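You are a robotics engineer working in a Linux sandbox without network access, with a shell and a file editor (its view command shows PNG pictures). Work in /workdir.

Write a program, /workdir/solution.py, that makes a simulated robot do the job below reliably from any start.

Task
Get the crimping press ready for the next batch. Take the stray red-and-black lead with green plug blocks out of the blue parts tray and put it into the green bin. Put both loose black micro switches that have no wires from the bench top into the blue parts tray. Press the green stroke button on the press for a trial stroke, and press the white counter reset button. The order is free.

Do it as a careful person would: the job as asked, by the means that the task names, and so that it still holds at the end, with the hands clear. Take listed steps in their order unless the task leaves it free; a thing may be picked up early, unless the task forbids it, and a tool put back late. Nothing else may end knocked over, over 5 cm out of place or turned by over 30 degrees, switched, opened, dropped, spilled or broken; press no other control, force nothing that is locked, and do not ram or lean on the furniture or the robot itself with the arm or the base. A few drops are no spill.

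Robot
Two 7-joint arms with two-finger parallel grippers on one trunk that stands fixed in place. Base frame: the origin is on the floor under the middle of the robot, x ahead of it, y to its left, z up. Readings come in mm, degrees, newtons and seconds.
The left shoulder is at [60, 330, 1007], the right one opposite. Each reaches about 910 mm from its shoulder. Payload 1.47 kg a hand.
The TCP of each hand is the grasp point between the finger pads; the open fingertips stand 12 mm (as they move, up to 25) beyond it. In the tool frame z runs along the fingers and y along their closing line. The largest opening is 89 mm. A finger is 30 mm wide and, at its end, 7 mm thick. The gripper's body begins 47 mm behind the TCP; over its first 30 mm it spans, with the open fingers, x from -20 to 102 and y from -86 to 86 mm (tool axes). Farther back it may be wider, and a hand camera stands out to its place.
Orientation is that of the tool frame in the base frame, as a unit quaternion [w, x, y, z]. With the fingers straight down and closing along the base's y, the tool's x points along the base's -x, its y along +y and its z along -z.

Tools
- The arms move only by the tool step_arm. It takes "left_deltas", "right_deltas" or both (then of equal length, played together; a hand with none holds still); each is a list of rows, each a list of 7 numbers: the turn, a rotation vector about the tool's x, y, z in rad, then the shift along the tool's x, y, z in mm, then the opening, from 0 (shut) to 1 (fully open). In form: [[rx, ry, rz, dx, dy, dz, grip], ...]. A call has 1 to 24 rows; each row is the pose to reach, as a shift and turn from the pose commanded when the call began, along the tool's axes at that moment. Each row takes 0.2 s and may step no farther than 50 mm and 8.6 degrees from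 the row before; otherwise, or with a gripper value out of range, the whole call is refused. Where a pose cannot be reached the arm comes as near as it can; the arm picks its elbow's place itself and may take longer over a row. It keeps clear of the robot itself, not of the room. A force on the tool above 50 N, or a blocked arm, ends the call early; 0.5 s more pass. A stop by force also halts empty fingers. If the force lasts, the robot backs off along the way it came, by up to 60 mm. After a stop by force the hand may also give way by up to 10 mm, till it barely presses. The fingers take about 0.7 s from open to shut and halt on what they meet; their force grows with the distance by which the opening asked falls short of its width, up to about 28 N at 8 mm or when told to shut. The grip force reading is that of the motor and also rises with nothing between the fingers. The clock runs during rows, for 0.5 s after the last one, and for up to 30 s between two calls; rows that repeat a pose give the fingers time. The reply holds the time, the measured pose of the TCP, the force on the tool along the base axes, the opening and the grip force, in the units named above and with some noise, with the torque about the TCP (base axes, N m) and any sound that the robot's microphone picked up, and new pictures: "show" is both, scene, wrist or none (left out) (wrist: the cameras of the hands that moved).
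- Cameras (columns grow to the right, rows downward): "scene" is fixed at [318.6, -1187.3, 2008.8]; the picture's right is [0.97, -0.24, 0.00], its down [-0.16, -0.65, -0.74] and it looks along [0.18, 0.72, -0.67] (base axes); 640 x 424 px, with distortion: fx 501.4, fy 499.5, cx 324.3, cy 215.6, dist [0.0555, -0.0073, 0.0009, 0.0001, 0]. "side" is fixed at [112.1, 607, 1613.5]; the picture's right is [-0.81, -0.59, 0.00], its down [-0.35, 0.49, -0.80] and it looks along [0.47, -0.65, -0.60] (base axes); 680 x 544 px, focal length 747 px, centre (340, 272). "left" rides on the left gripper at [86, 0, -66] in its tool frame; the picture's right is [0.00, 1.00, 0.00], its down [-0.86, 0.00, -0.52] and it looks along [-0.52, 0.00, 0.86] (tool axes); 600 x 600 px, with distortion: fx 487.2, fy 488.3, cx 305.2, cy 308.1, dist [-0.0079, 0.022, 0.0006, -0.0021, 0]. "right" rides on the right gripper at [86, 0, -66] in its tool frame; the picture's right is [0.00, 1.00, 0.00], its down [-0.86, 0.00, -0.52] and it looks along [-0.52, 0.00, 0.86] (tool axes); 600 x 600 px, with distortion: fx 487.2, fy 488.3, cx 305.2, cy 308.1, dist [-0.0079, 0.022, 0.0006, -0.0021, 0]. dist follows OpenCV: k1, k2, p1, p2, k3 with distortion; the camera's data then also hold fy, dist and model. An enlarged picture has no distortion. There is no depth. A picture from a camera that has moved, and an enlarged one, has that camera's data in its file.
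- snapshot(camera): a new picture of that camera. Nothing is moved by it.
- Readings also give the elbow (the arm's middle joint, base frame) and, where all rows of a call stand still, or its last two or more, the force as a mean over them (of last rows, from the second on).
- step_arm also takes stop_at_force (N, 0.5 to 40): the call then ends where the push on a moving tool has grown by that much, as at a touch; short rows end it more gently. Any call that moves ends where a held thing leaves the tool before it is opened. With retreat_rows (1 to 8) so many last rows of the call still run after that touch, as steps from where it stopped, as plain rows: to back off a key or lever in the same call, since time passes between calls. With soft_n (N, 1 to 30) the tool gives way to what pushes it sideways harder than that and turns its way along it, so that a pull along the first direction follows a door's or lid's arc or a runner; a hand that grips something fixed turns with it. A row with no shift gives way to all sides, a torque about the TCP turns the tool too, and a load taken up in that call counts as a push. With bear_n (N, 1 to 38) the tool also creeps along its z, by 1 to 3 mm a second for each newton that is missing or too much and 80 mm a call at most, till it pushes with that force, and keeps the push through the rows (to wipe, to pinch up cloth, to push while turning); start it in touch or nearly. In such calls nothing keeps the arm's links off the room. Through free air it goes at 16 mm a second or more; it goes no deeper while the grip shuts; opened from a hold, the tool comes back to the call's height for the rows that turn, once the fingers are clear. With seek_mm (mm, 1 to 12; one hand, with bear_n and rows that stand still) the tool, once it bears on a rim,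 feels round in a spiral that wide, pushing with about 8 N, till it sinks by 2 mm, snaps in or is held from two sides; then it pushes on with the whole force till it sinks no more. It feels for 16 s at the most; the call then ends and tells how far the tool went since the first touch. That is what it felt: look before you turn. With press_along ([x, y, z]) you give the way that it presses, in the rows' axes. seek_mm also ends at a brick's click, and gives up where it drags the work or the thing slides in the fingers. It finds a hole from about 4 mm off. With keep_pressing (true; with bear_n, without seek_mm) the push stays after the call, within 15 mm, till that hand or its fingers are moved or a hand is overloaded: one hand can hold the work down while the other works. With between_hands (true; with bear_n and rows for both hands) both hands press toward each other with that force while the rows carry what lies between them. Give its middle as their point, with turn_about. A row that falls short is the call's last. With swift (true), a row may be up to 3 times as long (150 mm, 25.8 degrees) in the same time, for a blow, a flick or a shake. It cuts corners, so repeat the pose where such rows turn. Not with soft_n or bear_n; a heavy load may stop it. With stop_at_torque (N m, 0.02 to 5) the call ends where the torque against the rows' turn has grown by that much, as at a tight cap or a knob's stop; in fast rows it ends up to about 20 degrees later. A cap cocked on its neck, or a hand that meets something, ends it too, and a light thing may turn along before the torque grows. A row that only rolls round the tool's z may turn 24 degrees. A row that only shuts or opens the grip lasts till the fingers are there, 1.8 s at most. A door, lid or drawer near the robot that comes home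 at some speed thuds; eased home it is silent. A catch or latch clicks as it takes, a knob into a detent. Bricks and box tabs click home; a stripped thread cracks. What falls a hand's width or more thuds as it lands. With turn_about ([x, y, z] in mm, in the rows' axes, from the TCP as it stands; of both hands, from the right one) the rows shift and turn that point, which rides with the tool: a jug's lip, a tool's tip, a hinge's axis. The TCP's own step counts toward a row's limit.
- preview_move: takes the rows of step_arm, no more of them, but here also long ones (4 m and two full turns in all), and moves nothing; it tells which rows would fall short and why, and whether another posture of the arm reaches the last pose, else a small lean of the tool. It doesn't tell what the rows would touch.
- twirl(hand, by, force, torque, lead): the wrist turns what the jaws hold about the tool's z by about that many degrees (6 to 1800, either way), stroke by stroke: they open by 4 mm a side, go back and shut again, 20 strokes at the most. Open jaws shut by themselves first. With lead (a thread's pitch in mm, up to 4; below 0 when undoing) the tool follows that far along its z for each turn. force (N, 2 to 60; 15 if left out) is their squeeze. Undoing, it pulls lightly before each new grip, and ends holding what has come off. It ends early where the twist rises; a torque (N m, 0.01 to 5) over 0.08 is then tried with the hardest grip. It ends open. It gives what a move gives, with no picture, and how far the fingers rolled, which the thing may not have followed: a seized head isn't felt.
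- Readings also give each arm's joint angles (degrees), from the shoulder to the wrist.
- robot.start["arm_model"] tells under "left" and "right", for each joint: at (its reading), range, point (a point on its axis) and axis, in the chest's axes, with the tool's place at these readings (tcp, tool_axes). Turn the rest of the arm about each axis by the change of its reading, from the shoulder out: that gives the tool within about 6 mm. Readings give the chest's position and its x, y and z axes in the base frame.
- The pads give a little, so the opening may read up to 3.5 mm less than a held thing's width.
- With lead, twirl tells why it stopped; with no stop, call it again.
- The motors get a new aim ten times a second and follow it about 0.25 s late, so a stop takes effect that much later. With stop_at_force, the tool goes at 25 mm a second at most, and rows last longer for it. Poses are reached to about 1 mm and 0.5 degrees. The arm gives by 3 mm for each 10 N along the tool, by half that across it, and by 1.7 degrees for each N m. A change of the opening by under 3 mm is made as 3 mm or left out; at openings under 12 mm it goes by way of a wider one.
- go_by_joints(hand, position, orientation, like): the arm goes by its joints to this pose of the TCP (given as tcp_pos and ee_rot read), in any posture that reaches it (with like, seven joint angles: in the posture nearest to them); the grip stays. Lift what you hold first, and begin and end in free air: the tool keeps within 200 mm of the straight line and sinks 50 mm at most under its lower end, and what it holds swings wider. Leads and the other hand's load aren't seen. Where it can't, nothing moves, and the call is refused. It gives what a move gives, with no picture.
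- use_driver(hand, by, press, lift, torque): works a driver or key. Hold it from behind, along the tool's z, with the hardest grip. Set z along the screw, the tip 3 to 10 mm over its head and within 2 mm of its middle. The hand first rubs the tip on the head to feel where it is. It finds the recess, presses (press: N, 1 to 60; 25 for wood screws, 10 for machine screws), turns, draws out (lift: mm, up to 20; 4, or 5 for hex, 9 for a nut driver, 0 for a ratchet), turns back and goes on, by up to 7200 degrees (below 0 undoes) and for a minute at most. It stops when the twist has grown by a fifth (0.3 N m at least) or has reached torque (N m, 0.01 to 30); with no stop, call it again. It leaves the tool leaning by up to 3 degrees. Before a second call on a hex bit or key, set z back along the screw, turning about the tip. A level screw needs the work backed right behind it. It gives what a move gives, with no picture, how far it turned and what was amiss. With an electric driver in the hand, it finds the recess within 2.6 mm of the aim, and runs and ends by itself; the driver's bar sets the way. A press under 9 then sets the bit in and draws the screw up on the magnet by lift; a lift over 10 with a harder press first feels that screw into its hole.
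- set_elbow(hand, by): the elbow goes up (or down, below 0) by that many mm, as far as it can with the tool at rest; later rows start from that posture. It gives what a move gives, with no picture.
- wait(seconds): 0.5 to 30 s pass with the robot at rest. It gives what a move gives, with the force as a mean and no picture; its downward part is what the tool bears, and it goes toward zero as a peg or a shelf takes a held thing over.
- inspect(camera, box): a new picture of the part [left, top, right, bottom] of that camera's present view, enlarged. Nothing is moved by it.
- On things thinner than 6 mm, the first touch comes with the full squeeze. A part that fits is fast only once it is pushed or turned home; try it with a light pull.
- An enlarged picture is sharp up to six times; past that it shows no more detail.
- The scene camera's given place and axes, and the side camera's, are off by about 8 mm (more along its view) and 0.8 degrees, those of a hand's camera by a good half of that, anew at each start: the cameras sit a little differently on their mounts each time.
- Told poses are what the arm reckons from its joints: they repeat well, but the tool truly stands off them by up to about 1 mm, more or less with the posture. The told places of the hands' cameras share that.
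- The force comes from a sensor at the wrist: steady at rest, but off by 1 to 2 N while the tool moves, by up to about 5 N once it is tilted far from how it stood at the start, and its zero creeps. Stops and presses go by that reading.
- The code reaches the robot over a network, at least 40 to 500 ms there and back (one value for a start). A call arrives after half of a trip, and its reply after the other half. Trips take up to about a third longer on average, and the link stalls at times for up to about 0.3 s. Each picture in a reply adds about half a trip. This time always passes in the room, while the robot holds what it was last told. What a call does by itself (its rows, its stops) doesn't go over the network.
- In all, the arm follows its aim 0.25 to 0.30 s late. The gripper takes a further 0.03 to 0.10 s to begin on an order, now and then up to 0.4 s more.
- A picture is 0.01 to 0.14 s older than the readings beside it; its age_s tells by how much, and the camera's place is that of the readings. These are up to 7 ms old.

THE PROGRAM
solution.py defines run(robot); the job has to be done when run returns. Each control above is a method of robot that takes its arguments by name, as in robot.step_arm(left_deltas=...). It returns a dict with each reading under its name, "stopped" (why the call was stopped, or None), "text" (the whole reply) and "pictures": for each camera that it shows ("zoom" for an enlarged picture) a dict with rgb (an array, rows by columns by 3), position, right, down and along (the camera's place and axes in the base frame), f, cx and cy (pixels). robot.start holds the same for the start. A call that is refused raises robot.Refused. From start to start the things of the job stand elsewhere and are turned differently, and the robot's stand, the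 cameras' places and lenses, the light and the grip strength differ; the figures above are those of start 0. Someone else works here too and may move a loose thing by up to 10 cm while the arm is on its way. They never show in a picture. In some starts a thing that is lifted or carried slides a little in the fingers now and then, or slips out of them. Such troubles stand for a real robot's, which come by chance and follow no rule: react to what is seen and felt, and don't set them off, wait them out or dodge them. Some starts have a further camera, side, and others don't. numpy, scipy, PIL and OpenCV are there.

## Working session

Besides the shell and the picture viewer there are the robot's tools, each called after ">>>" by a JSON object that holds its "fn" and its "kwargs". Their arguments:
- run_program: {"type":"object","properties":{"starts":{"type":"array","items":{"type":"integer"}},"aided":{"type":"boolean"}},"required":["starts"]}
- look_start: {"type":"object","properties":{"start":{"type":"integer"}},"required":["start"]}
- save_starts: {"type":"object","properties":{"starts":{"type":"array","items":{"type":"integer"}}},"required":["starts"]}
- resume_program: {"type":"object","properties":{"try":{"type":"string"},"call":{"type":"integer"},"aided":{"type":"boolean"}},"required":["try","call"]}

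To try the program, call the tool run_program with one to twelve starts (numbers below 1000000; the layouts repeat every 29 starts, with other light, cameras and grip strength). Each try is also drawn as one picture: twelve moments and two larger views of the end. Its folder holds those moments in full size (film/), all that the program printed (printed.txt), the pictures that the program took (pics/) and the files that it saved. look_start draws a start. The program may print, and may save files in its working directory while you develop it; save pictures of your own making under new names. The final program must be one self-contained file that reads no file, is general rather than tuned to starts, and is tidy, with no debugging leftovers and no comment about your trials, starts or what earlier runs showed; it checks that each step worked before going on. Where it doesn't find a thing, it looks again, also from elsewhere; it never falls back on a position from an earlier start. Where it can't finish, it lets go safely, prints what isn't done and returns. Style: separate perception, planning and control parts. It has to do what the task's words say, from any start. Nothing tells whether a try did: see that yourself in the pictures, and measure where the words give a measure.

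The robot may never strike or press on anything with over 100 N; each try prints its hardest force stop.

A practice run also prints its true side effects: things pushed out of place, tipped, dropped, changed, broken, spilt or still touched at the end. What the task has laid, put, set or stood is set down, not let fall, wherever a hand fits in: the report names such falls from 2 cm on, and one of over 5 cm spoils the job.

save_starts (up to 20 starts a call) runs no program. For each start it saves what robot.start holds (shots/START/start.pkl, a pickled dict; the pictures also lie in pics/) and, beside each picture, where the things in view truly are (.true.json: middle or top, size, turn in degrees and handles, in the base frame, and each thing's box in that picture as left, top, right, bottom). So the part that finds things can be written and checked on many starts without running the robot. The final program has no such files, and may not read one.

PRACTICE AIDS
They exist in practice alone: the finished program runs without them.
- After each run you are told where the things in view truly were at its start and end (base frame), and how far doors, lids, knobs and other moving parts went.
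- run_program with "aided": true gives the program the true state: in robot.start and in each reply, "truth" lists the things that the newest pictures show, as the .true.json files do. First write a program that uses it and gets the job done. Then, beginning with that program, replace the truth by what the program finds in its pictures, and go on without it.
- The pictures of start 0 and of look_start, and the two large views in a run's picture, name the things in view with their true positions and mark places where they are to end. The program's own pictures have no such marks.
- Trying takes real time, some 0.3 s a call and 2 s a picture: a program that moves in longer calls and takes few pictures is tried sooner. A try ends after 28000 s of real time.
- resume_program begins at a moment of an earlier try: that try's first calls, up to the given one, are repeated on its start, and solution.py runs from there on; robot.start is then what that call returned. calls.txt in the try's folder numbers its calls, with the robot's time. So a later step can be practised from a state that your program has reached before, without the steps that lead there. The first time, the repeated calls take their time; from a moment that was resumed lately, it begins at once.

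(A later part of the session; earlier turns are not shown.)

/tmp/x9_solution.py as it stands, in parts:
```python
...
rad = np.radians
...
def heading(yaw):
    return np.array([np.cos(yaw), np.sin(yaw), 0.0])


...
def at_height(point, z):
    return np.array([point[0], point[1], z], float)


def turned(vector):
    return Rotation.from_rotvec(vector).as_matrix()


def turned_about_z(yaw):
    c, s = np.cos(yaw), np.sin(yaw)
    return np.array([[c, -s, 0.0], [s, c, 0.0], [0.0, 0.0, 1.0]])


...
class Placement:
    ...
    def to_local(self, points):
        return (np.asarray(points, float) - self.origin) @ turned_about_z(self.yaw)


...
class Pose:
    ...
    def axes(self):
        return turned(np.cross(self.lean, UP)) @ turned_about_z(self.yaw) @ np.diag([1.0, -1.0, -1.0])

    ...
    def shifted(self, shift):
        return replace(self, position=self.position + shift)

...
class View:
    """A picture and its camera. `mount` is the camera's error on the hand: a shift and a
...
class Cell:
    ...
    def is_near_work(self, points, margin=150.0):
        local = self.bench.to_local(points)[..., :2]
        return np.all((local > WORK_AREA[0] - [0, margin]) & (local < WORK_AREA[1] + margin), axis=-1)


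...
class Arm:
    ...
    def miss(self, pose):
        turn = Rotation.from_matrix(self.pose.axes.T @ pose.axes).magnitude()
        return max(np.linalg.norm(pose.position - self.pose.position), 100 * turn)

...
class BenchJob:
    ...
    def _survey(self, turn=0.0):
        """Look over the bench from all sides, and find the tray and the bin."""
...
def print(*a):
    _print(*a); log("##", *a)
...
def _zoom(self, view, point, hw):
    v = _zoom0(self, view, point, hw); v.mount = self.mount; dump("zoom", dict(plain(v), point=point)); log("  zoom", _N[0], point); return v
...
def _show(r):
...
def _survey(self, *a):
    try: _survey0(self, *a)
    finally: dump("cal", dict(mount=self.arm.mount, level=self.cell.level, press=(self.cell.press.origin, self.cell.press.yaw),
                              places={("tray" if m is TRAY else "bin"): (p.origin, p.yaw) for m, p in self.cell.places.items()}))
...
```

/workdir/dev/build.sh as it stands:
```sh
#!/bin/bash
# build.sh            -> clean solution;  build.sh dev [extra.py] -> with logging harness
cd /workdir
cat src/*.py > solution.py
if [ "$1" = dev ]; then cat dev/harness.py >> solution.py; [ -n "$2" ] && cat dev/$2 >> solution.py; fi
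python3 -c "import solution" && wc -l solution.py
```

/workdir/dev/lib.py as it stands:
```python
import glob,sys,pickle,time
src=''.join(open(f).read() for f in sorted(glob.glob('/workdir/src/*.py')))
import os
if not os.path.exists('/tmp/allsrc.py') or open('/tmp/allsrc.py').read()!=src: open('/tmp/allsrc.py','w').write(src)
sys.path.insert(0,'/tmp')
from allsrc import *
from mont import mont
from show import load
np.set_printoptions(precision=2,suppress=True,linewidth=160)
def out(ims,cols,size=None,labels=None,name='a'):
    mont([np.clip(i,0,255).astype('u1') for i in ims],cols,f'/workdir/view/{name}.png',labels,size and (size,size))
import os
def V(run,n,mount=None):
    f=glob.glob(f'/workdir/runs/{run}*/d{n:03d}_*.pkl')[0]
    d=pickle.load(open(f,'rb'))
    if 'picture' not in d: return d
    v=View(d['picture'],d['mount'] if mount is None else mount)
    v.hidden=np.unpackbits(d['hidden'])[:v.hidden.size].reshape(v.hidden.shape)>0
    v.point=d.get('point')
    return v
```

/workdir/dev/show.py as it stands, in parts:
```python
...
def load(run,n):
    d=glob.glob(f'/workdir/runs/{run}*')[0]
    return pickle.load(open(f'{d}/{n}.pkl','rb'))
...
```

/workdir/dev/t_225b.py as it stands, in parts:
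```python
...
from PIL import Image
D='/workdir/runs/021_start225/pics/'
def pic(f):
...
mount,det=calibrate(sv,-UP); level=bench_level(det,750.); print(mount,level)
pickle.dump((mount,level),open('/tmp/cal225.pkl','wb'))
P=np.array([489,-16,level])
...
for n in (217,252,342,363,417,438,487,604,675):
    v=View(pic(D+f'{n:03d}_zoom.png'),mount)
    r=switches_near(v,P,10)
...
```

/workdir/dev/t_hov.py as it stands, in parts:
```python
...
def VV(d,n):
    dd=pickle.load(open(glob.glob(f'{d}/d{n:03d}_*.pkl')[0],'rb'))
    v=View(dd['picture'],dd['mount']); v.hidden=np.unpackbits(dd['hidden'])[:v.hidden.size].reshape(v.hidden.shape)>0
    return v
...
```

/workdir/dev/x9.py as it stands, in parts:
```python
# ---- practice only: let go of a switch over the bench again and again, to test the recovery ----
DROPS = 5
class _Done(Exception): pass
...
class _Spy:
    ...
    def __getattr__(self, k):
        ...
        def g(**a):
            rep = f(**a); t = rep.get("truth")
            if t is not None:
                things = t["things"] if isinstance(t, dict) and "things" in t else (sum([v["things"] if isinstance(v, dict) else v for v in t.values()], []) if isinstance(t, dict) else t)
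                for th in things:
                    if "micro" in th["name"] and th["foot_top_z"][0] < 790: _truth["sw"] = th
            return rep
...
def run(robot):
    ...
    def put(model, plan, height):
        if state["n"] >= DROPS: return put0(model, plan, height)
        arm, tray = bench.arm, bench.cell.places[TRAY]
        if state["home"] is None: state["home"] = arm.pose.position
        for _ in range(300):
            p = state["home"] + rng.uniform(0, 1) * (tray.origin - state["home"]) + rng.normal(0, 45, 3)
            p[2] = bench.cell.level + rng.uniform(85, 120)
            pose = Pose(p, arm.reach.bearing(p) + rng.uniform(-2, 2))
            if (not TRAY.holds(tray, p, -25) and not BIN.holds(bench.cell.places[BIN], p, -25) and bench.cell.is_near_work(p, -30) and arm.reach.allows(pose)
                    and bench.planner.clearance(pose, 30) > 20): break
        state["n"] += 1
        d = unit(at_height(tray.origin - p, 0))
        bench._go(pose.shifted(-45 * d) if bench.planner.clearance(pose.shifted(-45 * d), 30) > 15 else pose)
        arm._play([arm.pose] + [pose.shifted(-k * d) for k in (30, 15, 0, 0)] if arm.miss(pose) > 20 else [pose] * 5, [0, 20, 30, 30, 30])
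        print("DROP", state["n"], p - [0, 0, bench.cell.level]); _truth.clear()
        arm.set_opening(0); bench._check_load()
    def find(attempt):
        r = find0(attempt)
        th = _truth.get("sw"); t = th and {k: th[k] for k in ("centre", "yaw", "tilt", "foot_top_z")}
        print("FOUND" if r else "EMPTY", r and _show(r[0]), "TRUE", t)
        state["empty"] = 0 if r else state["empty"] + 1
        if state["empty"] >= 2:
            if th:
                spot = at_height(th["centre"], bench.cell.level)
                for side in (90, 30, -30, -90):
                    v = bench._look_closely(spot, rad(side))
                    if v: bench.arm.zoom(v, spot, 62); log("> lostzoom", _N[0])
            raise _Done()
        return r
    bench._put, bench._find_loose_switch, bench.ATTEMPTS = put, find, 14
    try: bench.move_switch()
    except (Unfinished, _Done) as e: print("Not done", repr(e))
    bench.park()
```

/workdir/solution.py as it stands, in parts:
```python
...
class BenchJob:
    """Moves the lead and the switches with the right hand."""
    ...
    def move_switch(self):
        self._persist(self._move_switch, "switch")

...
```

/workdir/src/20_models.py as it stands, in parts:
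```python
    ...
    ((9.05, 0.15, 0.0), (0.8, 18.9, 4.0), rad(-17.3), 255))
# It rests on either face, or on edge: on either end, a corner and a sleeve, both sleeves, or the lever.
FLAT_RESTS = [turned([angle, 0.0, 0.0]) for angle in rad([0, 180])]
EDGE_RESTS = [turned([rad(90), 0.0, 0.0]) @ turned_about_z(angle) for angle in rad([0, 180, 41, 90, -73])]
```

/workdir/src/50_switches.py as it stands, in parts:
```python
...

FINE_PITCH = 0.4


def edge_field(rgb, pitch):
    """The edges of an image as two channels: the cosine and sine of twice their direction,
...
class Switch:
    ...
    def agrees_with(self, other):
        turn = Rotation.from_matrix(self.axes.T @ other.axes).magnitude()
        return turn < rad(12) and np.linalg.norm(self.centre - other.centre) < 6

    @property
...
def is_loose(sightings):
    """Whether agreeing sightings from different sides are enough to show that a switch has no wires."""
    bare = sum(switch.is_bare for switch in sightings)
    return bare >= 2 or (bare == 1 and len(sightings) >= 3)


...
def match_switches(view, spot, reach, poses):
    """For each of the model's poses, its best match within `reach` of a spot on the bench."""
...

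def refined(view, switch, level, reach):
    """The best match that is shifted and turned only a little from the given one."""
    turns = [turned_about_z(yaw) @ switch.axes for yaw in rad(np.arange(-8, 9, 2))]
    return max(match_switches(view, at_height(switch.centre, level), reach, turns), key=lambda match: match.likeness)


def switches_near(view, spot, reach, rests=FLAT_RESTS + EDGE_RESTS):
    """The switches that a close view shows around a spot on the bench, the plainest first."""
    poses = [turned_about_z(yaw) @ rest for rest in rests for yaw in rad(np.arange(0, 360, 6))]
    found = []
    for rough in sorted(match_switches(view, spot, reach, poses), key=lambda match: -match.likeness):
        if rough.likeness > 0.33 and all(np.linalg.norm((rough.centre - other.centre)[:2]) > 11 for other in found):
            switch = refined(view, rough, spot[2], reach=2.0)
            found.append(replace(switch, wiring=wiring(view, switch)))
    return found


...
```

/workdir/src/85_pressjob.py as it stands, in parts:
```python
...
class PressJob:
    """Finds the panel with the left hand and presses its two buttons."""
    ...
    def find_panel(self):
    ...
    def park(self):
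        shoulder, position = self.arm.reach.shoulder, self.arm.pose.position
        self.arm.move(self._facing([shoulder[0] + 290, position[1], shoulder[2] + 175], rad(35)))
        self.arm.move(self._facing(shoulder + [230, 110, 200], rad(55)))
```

```bash
cd /workdir; pkill -f t_lean.py; python - <<'EOF'
def sub(f,a,b):
    s=open(f).read(); assert s.count(a)==1,(f,a,s.count(a)); open(f,'w').write(s.replace(a,b))
sub('src/20_models.py','''# It rests on either face, or on edge: on either end, a corner and a sleeve, both sleeves, or the lever.
''','''# It rests on either face, or on edge: on either end, on a corner and a sleeve, or on the lever.
''')
sub('src/20_models.py','rad([0, 180, 41, 90, -73])','rad([0, 180, 41, -73])')
sub('src/50_switches.py','''FINE_PITCH = 0.4
''','''FINE_PITCH = 0.4
SMALL_TURNS = [turned_about_z(yaw) for yaw in rad(np.arange(-8, 9, 2))]
LEANS = [turned(tilt * heading(way)) for tilt in rad([12, 24]) for way in rad(np.arange(0, 360, 45))]
''')
sub('src/50_switches.py','''def refined(view, switch, level, reach):
    """The best match that is shifted and turned only a little from the given one."""
    turns = [turned_about_z(yaw) @ switch.axes for yaw in rad(np.arange(-8, 9, 2))]
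    return max(match_switches(view, at_height(switch.centre, level), reach, turns), key=lambda match: match.likeness)
''','''def refined(view, switch, level, reach, turns=SMALL_TURNS):
    """The best match that is shifted and turned only a little from the given one."""
    poses = [turn @ switch.axes for turn in turns]
    return max(match_switches(view, at_height(switch.centre, level), reach, poses), key=lambda match: match.likeness)


def exact_match(view, rough, level):
    """A rough match refined. A switch that lies on a face may lean on a wire or on another switch."""
    plain = refined(view, rough, level, reach=2.0)
    if plain.stands_on_edge:
        return plain
    leaning = refined(view, refined(view, plain, level, reach=4.0, turns=LEANS), level, reach=2.0)
    return leaning if leaning.likeness > plain.likeness + 0.06 else plain
''')
sub('src/50_switches.py','switch = refined(view, rough, spot[2], reach=2.0)','switch = exact_match(view, rough, spot[2])')
sub('src/50_switches.py','''        turn = Rotation.from_matrix(self.axes.T @ other.axes).magnitude()
        return turn < rad(12) and np.linalg.norm(self.centre - other.centre) < 6
''','''        """One view tells the yaw better than the lean."""
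        turn = Rotation.from_matrix(self.axes @ other.axes.T).as_rotvec()
        return (abs(turn[2]) < rad(12) and np.linalg.norm(turn) < rad(30)
                and np.linalg.norm(self.centre - other.centre) < 6)
''')
sub('src/50_switches.py','''    """Whether agreeing sightings from different sides are enough to show that a switch has no wires."""
    bare = sum(switch.is_bare for switch in sightings)
    return bare >= 2 or (bare == 1 and len(sightings) >= 3)
''','''    """Whether agreeing sightings from different sides are enough to show that a switch has no wires.
    Other things pass more easily for a switch on edge, so that takes one more."""
    return any(switch.is_bare for switch in sightings) and len(sightings) >= 2 + sightings[0].stands_on_edge
''')
EOF
cd dev; cat > t_lean3.py <<'EOF'
from lib import *
import json
from PIL import Image
from t_hov import VV
def sh(s): return f"{s.centre.round(1)} y{np.degrees(s.yaw):.0f} up{s.axes[2].round(2)} s{s.likeness:.2f} w{s.wiring:.2f}"
print('leaning'); S=[]
for n in (190,192,194,196):
    r=[s for s in switches_near(VV('/workdir/runs/022_start2',n),np.array([529,-220,747.9]),5)]; S.append(r[0]); print(n,[sh(s) for s in r])
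print([[int(a.agrees_with(b)) for a in S] for b in S])
D='/workdir/runs/021_start225/pics/'
def pic(f):
    d=json.load(open(f.replace('.png','.json'))); d['rgb']=np.array(Image.open(f).convert('RGB')); return d
mount,level=pickle.load(open('/tmp/cal225.pkl','rb')); print('corner'); S=[]
for n in (217,252,342,363,417,438,487,604,675):
    r=switches_near(View(pic(D+f'{n:03d}_zoom.png'),mount),np.array([489,-16,level]),5); S.append(r[0]); print(n,[sh(s) for s in r])
print([[int(a.agrees_with(b)) for a in S] for b in S])
EOF
timeout 300 python t_lean3.py; grep -h "switches_near.*up\[ 0. -1" ../runs/017*/log.txt ../runs/022_start8/log.txt ../runs/020*/log.txt | grep -E "4[23][0-9]\.[0-9] +-?[0-9]\." | cut -c1-200
```

```text
leaning
190 ['[ 528.6 -219.6  755.9] y56 up[-0.33 -0.24  0.91] s0.58 w0.06']
192 ['[ 528.6 -221.6  753.2] y57 up[-0.18 -0.11  0.98] s0.57 w0.21']
194 ['[ 528.2 -221.6  756. ] y54 up[ 0.23 -0.34  0.91] s0.62 w0.00']
196 ['[ 528.2 -220.8  755.3] y53 up[-0.05 -0.4   0.91] s0.69 w0.01']
[[1, 1, 0, 1], [1, 1, 1, 1], [0, 1, 1, 1], [1, 1, 1, 1]]
corner
217 ['[487.8 -15.2 758.3] y118 up[0.66 0.75 0.  ] s0.58 w0.65']
252 ['[488.2 -14.8 758.3] y116 up[0.66 0.75 0.  ] s0.56 w0.62']
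342 ['[487.4 -16.  758.3] y116 up[0.66 0.75 0.  ] s0.64 w0.07']
363 ['[488.6 -15.2 758.3] y116 up[0.66 0.75 0.  ] s0.65 w0.03']
417 ['[488.6 -15.6 758.3] y118 up[0.66 0.75 0.  ] s0.72 w0.65']
438 ['[488.6 -16.  758.3] y116 up[0.66 0.75 0.  ] s0.61 w0.25']
487 ['[488.2 -14.8 758.3] y116 up[0.66 0.75 0.  ] s0.66 w0.01']
604 ['[487.4 -16.  758.3] y116 up[0.66 0.75 0.  ] s0.65 w0.16']
675 ['[488.2 -16.  758.3] y118 up[0.66 0.75 0.  ] s0.64 w0.26']
[[1, 1, 1, 1, 1, 1, 1, 1, 1], [1, 1, 1, 1, 1, 1, 1, 1, 1], [1, 1, 1, 1, 1, 1, 1, 1, 1], [1, 1, 1, 1, 1, 1, 1, 1, 1], [1, 1, 1, 1, 1, 1, 1, 1, 1], [1, 1, 1, 1, 1, 1, 1, 1, 1], [1, 1, 1, 1, 1, 1, 1, 1, 1], [1, 1, 1, 1, 1, 1, 1, 1, 1], [1, 1, 1, 1, 1, 1, 1, 1, 1]]
> switches_near 1.3s [[450.3   5.1 748.6] y-90 up[ 0.  0. -1.] s0.55 w0.83; [431.5   2.7 755.5] y-116 up[ 0. -1.  0.] s0.53 w0.68]2
> switches_near 0.8s [[431.9   2.3 755.5] y-116 up[ 0. -1.  0.] s0.50 w0.02]1
> switches_near 0.8s [[431.9   1.9 755.5] y-118 up[ 0. -1.  0.] s0.56 w0.76]1
> switches_near 1.2s [[451.    3.4 752.9] y-90 up[ 0.  0. -1.] s0.56 w0.84; [430.2   2.2 759.8] y-124 up[ 0. -1.  0.] s0.50 w0.41]2
> switches_near 0.8s [[430.6   1.8 759.8] y-120 up[ 0. -1.  0.] s0.49 w0.04]1
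> switches_near 0.9s [[430.2   2.2 759.8] y-122 up[ 0. -1.  0.] s0.54 w0.49]1
> switches_near 1.4s [[450.2   3.9 758.7] y-90 up[ 0.  0. -1.] s0.60 w0.79; [429.8   1.5 765.6] y-114 up[ 0. -1.  0.] s0.53 w0.26]2
> switches_near 0.9s [[430.6   1.9 765.6] y-112 up[ 0. -1.  0.] s0.48 w0.01]1
> switches_near 3.3s [[450.1   4.1 757.7] y-90 up[ 0.  0. -1.] s0.62 w0.79; [429.7   1.3 764.6] y-114 up[ 0. -1.  0.] s0.51 w0.30]2
> switches_near 2.1s [[430.1   1.7 764.6] y-112 up[ 0. -1.  0.] s0.48 w0.02]1
> switches_near 1.8s [[449.4   3.8 753.6] y-90 up[ 0.  0. -1.] s0.56 w0.83; [431.8   1.  760.5] y-100 up[ 0. -1.  0.] s0.55 w0.04]2
> switches_near 0.8s [[432.2  -0.2 760.5] y-98 up[ 0. -1.  0.] s0.53 w0.03]1
```

```bash
cd /workdir; cat src/85_pressjob.py | sed -n 1,60p; cat > dev/x10.py <<'EOF'

# ---- practice only: one switch, from a resumed moment ----
def run(robot):
    print(sorted(robot.start))
    press = PressJob(robot); press.find_panel(); press.park()
    bench = BenchJob(robot, press.panel.press)
    try: bench.move_switch()
    except Unfinished as e: print("Not done", e)
    bench.park()
EOF
dev/build.sh dev x10.py; grep -n "DROP 3" -B6 -A8 runs/022_start2/log.txt | cut -c1-150; grep -n "go_by_joints" runs/022_start2/calls.txt
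```

```text
# ======================================================================================
# Control: the press's buttons
# ======================================================================================

class Unfinished(Exception):
    """A step could not be done."""


class PressJob:
    """Finds the panel with the left hand and presses its two buttons."""

    STANDOFF = 45.0

    def __init__(self, robot):
        self.arm = Arm(robot, "left", rest_roll=np.pi)
        self.panel = None

    @staticmethod
    def _facing(position, pitch, turn=0.0, roll=0.0):
        """Fingers ahead, `pitch` below level, with the camera under them."""
        return Pose(np.asarray(position, float), np.pi + turn + roll, (np.pi / 2 - pitch) * heading(turn))

    def _go(self, pose, **options):
        if not self.arm.move(pose, **options):
            raise Unfinished("the left arm could not get to its pose")

    def _search(self):
        """Look ahead from one place after another; yields rough places of the stroke button."""
        shoulder = self.arm.reach.shoulder
        for y, z in ((-60, 175), (-170, 175), (70, 175), (-60, 100), (-60, 250)):
            self.arm.move(self._facing(shoulder + [280, y, z], rad(31)))
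            found = controls_in(self.arm.look())
            if found is not None:
                yield found[0]

    def find_panel(self):
        for rough in self._search():
            pictures = [self.arm.look().picture]
            x = self.arm.pose.position[0]
            for y, z, turn, roll in ((-45, 50, 12, -20), (95, 50, -15, -25), (25, 110, 0, 10)):
                position = [x + 25, rough[1] + y, rough[2] + z]
                self.arm.move(self._facing(position, rad(31 + (z - 50) / 4), rad(turn), rad(roll)))
                pictures.append(self.arm.look().picture)
            self.arm.mount, _ = calibrate(pictures, heading(0.0))
            self.panel = locate_panel([View(picture, self.arm.mount) for picture in pictures])
            if self.panel is not None:
                return
        raise Unfinished("the press's panel was not found")

    def _before(self, button, distance):
        """The pose with the shut fingertips at a distance in front of a button's face."""
        pose = self._facing(button, 0.0, self.panel.press.yaw)
        return pose.backed(BUTTON_HEIGHT + tip_length(0.0) + distance)

    def _read_counter(self):
        self._go(self._before(self.panel.stroke + 5 * UP, 80.0))
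        return counter_digits(self.arm.look(), self.panel)

    def _push(self, button):
        """Touch a button and push it home by small steps. True if it clicked."""
1962 solution.py
233-  r t411 n3 [ 486.2 -209.1  775.6] y10 l0 m0.4 [ -5  16  20 134 -11  32  14] F [ 0.1  0.3 -0.2] w38.8 e [ 188 -323 1275]  
234-  r t414 n7 [ 486.1 -209.2  775.6] y10 l0 m0.6 [ -5  16  20 134 -11  32  14] F [0.2 0.3 0. ] w27.2 e [ 188 -323 1275]  
235-  r t416 n7 [ 485.8 -209.   789.6] y10 l0 m0.4 [ -5  14  21 134  -9  34  12] F [ 0.4  0.2 -0.2] w27.2 e [ 178 -322 1280]  
236-  r t417 n3 [ 485.5 -208.7  831.7] y10 l0 m0.7 [ -6   7  22 133  -4  40   9] F [ 0.3  0.4 -0.3] w27.2 e [ 148 -320 1291]  
237-  r t418 n3 [ 519.8 -190.9  860.8] y-8 l0 m0.7 [ -3  11  21 123  -6  47  29] F [ 0.4  0.3 -0.3] w27.2 e [ 163 -317 1286]  
238-  r t420 n5 [ 561.2 -173.1  861.5] y-8 l0 m0.7 [ -1  18  20 113  -8  50  31] F [ 0.2  0.1 -0.1] w30.0 e [ 200 -315 1270]  
239:## DROP 3 [ 561.3 -173.1  113.2]
240-  r t422 n3 [ 561.2 -173.1  861.6] y-8 l0 m0.1 [ -1  18  20 113  -8  50  31] F [ 0.2  0.1 -0.1] w0.0 e [ 199 -315 1270]  
241-## switch: it slipped out of the fingers
242-  r t423 n3 [ 561.2 -173.1  861.6] y-8 l0 m0.0 [ -1  18  20 113  -8  50  31] F [ 0.1  0.2 -0.2] w6.0 e [ 199 -315 1270]  
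243-  r t424 n2 [ 561.4 -173.2  886. ] y-8 l0 m0.7 [ -2  16  20 112  -7  53  30] F [ 0.   0.3 -0.2] w6.0 e [ 190 -315 1275]  
244-  r t426 n4 [ 561.6 -172.3  963.1] y-8 l0 m0.9 [ -2  11  21 105  -4  65  28] F [ 0.3  0.3 -0.2] w6.0 e [ 166 -315 1285]  
245-  r t428 n3 [ 561.7 -172.7  963.1] y-8 l0 m0.4 [ -2  11  21 104  -4  65  28] F [0.1 0.3 0. ] w88.8 e [ 166 -315 1285]  
246-  r t430 n8 [ 361.2 -330.5 1157.5] y0 l0 m1.4 [ -8 -31   5 114   3  97  -3] F [ 0.6  0.3 -0.4] w88.8 e [ -44 -310 1285]  
247-  r t435 n20 [ 431.8  -90.5 1123.7] y130 l9 m1.1 [  20   -5    7   96    9   90 -103] F [ 0.1  0.2 -0.4] w88.8 e [  85 -314 1303]  
15:15 25.6 s go_by_joints
25:25 47.4 s go_by_joints
143:143 322.8 s go_by_joints
155:155 348.3 s go_by_joints
243:243 562.0 s go_by_joints
257:257 595.5 s go_by_joints
278:278 648.9 s go_by_joints
293:293 683.5 s go_by_joints
415:415 964.6 s go_by_joints
```

```bash
cd /workdir; awk '$2>420 && $2<433' runs/022_start2/calls.txt
```

```text
185 420.1 s step_arm
186 421.6 s step_arm
187 423.1 s step_arm
188 424.2 s step_arm
189 425.7 s step_arm
190 427.6 s step_arm
191 430.0 s step_arm
```

>>> {"fn": "resume_program", "kwargs": {"try": "021_start225", "call": 149, "aided": true}}

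```text
start 225: the program ran to its end; ended at 449 s after 79 calls; force stops 0; side effects: none; picture: runs/023_start225/film.png
truly, at the start (base frame, mm): ferrite of the front lead middle [726.0, -14.0, 822.0], turned -75.0 degrees; parts bin middle [545.0, -435.0, 812.0], turned -112.0 degrees; spare micro switch middle [492.0, -53.0, 753.0], turned -26.0 degrees; parts tray middle [753.0, 10.0, 790.0], turned -79.0 degrees; spare micro switch middle [428.0, -205.0, 753.0], turned 66.0 degrees; stroke button middle [610.0, 248.0, 1128.0], slid to -0.0 (shut 0.0, open 4.0); counter reset button middle [610.0, 298.0, 1128.0], slid to -0.0 (shut 0.0, open 4.0); press power switch middle [606.0, 349.0, 1128.0], turned to 90.0 degrees (shut 0.0, open 90.0); terminal reel middle [569.0, 350.0, 1500.0], turned to 0.0 degrees (shut -190.0, open 360.0); press ram middle [619.0, 287.0, 944.0], slid to 0.0 (shut 0.0, open 30.0)
truly, at the end (base frame, mm): ferrite of the front lead middle [548.0, -442.0, 761.0], turned 146.0 degrees; parts bin middle [545.0, -435.0, 812.0], turned -112.0 degrees; spare micro switch middle [725.0, 4.0, 826.0], turned 119.0 degrees; parts tray middle [753.0, 10.0, 790.0], turned -79.0 degrees; spare micro switch middle [712.0, -84.0, 818.0], turned 66.0 degrees; stroke button middle [610.0, 248.0, 1128.0], slid to -0.0 (shut 0.0, open 4.0); counter reset button middle [610.0, 298.0, 1128.0], slid to -0.0 (shut 0.0, open 4.0); press power switch middle [606.0, 349.0, 1128.0], turned to 90.0 degrees (shut 0.0, open 90.0); terminal reel middle [569.0, 350.0, 1500.0], turned to 0.0 degrees (shut -190.0, open 360.0); plug block middle [446.0, -449.0, 761.0], turned 168.0 degrees; plug block middle [465.0, -441.0, 758.0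], turned -166.0 degrees; black wire middle [497.0, -443.0, 758.0]; red wire middle [506.0, -433.0, 758.0]; press ram middle [619.0, 287.0, 944.0], slid to 0.0 (shut 0.0, open 30.0)
truly, parts that move: stroke button slides from 0 (shut) to 4 (open) mm: -0 at the start, -0 to 4 on the way, -0 at the end; counter reset button slides from 0 (shut) to 4 (open) mm: -0 at the start, -0 to 4 on the way, -0 at the end; press power switch turns from 0 (shut) to 90 (open) degrees: 90 at the start, 90 to 90 on the way, 90 at the end; terminal reel turns from -190 (shut) to 360 (open) degrees: 0 at the start, 0 to 0 on the way, 0 at the end; press ram slides from 0 (shut) to 30 (open) mm: 0 at the start, 0 to 0 on the way, 0 at the end; sixteenth switch lever turns from 0 (shut) to 16 (open) degrees: -0 at the start, -0 to -0 on the way, -0 at the end; spent carrier strip turns from -25 (shut) to 40 (open) degrees: -23.7 at the start, -23.7 to -23.7 on the way, -23.7 at the end; ninth switch lever turns from 0 (shut) to 16 (open) degrees: -0 at the start, -0 to -0 on the way, -0 at the end
['arm_model', 'chest axes', 'chest position', 'left_contact_force', 'left_ee_rot', 'left_elbow', 'left_gripper_force', 'left_gripper_width', 'left_joint angles', 'left_tcp_pos', 'left_torque', 'pictures', 'right_contact_force', 'right_ee_rot', 'right_elbow', 'right_gripper_force', 'right_gripper_width', 'right_joint angles', 'right_tcp_pos', 'right_torque', 'stopped', 'text', 'time', 'truth']
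```

```bash
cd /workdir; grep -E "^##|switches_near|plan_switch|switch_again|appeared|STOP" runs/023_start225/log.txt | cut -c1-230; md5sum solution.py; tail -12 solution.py
```

```text
## ['arm_model', 'chest axes', 'chest position', 'left_contact_force', 'left_ee_rot', 'left_elbow', 'left_gripper_force', 'left_gripper_width', 'left_joint angles', 'left_tcp_pos', 'left_torque', 'pictures', 'right_contact_force',
> switches_near 2.8s [[447.9 -75.7 750.1] y-102 up[0. 0. 1.] s0.63 w0.86]1
> switches_near 2.8s [[ 520.1 -111.7  750.1] y-60 up[0. 0. 1.] s0.69 w0.86]1
> switches_near 2.8s [[457.7 137.5 758.3] y-14 up[1. 1. 0.] s0.39 w0.01]1
> switches_near 3.2s [[422.5 118.7 750.1] y-106 up[0. 0. 1.] s0.63 w0.90]1
> switches_near 2.7s []0
> switches_near 2.8s []0
> switches_near 2.8s [[500.1   2.7 750.2] y-90 up[ 0.  0. -1.] s0.63 w0.77; [488.1 -16.5 758.3] y118 up[1. 1. 0.] s0.62 w0.29]2
> switches_near 1.9s [[487.7 -14.9 758.3] y118 up[1. 1. 0.] s0.58 w0.64]1
> switches_near 1.8s [[488.1 -15.7 758.3] y118 up[1. 1. 0.] s0.48 w0.67]1
> switches_near 1.5s [[500.1   2.7 750.2] y-90 up[ 0.  0. -1.] s0.63 w0.77]1
> plan_switch_grasp 1.0s [488.1 -16.5 771.9] y118 lean[-0.  0.] o18.5 w6.5
> switch_again 0.1s [488.1 -17.7 758.3] y116 up[1. 1. 0.] s0.59 w1.00
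  r t419 n24 [488.4 -17.8 781.8] y118 l0 m20.4 [ 14  29  24 114 -17  41 -70] F [0.  0.  0.6] w18.5 e [ 233 -266 1240]  STOP
  r t437 n23 [721.2   0.4 852.2] y118 l8 m25.7 [ 18  61  20  47 -19  66 -85] F [ 0.  -0.3  0.4] w6.8 e [ 321 -226 1107]  STOP
> appeared_at [724.5, -1.1, 836.1]
> has_appeared 0.0s True
d364f3e43e40f75f4e81129d70d8bcec  solution.py
_ha0 = has_appeared
def has_appeared(before, after, spot):
    log("> appeared_at", np.round(spot, 1).tolist()); return _ha0(before, after, spot)

# ---- practice only: one switch, from a resumed moment ----
def run(robot):
    print(sorted(robot.start))
    press = PressJob(robot); press.find_panel(); press.park()
    bench = BenchJob(robot, press.panel.press)
    try: bench.move_switch()
    except Unfinished as e: print("Not done", e)
    bench.park()
```

>>> {"fn": "resume_program", "kwargs": {"try": "022_start2", "call": 191, "aided": true}}

```text
start 2: the program ran to its end; ended at 565 s after 64 calls; force stops 0; side effects: none; picture: runs/024_start2/film.png
truly, at the start (base frame, mm): ferrite of the front lead middle [724.0, -115.0, 822.0], turned -72.0 degrees; parts bin middle [463.0, -450.0, 812.0], turned -179.0 degrees; spare micro switch middle [487.0, -184.0, 753.0], turned 56.0 degrees; parts tray middle [755.0, -89.0, 790.0], turned -78.0 degrees; spare micro switch middle [689.0, -408.0, 753.0], turned -33.0 degrees; stroke button middle [610.0, 148.0, 1128.0], slid to -0.0 (shut 0.0, open 4.0); counter reset button middle [610.0, 198.0, 1128.0], slid to -0.0 (shut 0.0, open 4.0); press power switch middle [606.0, 249.0, 1128.0], turned to 90.0 degrees (shut 0.0, open 90.0); terminal reel middle [569.0, 250.0, 1500.0], turned to 0.0 degrees (shut -190.0, open 360.0)
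truly, at the end (base frame, mm): ferrite of the front lead middle [724.0, -115.0, 822.0], turned -72.0 degrees; parts bin middle [463.0, -450.0, 812.0], turned -179.0 degrees; spare micro switch middle [727.0, -162.0, 821.0], turned -127.0 degrees; parts tray middle [755.0, -89.0, 790.0], turned -78.0 degrees; spare micro switch middle [742.0, -177.0, 819.0], turned -33.0 degrees; stroke button middle [610.0, 148.0, 1128.0], slid to -0.0 (shut 0.0, open 4.0); counter reset button middle [610.0, 198.0, 1128.0], slid to -0.0 (shut 0.0, open 4.0); press power switch middle [606.0, 249.0, 1128.0], turned to 90.0 degrees (shut 0.0, open 90.0); tenth switch lever middle [451.0, -181.0, 753.0], turned to -0.0 degrees (shut 0.0, open 16.0); micro switch middle [453.0, -167.0, 755.0], turned -98.0 degrees; terminal reel middle [569.0, 250.0, 1500.0], turned to 0.0 degrees (shut -190.0, open 360.0); first switch lever middle [523.0, -217.0, 753.0], turned to -0.0 degrees (shut 0.0, open 16.0); micro switch middle [516.0, -205.0, 753.0], turned -60.0 degrees
truly, parts that move: stroke button slides from 0 (shut) to 4 (open) mm: -0 at the start, -0 to -0 on the way, -0 at the end; counter reset button slides from 0 (shut) to 4 (open) mm: -0 at the start, -0 to -0 on the way, -0 at the end; press power switch turns from 0 (shut) to 90 (open) degrees: 90 at the start, 90 to 90 on the way, 90 at the end; terminal reel turns from -190 (shut) to 360 (open) degrees: 0 at the start, 0 to 0 on the way, 0 at the end; press ram slides from 0 (shut) to 30 (open) mm: 0 at the start, 0 to 0 on the way, 0 at the end; sixteenth switch lever turns from 0 (shut) to 16 (open) degrees: -0 at the start, -0 to -0 on the way, -0 at the end; ninth switch lever turns from 0 (shut) to 16 (open) degrees: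 -0 at the start, -0 to -0 on the way, -0 at the end; fourteenth switch lever turns from 0 (shut) to 16 (open) degrees: -0 at the start, -0 to -0 on the way, -0 at the end
['arm_model', 'chest axes', 'chest position', 'left_contact_force', 'left_ee_rot', 'left_elbow', 'left_gripper_force', 'left_gripper_width', 'left_joint angles', 'left_tcp_pos', 'left_torque', 'pictures', "right joints allow a turn about the tool's z of", 'right_contact_force', 'right_ee_rot', 'right_elbow', 'right_gripper_force', 'right_gripper_width', 'right_joint angles', 'right_tcp_pos', 'right_torque', 'stopped', 'text', 'time', 'truth']
```

```bash
cd /workdir; python - <<'EOF'
s=open('dev/x9.py').read()
def sub(a,b):
    global s
    assert s.count(a)==1,a; s=s.replace(a,b)
sub('DROPS = 5','DROPS = 3')
sub('if "micro" in th["name"]','if "spare micro" in th["name"]')
sub('bench.cell.is_near_work(p, -30) and','bench.cell.is_near_work(p, -30) and bench.cell.bench.to_local(p)[0] > -110 and')
sub('''[arm.pose] + [pose.shifted(-k * d) for k in (30, 15, 0, 0)] if arm.miss(pose) > 20 else [pose] * 5, [0, 20, 30, 30, 30])''',
    '''[pose.shifted(-k * d) for k in (30, 15, 0, 0, 0)] if arm.miss(pose) > 20 else [pose] * 5, [0, 0, 36, 36, 36])''')
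sub('''    except (Unfinished, _Done) as e: print("Not done", repr(e))
''','''    except (Unfinished, _Done) as e: print("Not done", repr(e))
    else:
        attempt = int(rng.integers(3)); bench._survey(rad((0, 25, -25)[attempt]))
        r = find0(attempt); print("EXTRA SEARCH", attempt, r and "FALSE FOUND " + _show(r[0]))
''')
sub('''"TRUE", t)''','''"TRUE", t and (t["centre"], t["tilt"]))''')
open('dev/x9.py','w').write(s)
EOF
dev/build.sh dev x9.py
```

```text
2016 solution.py
```

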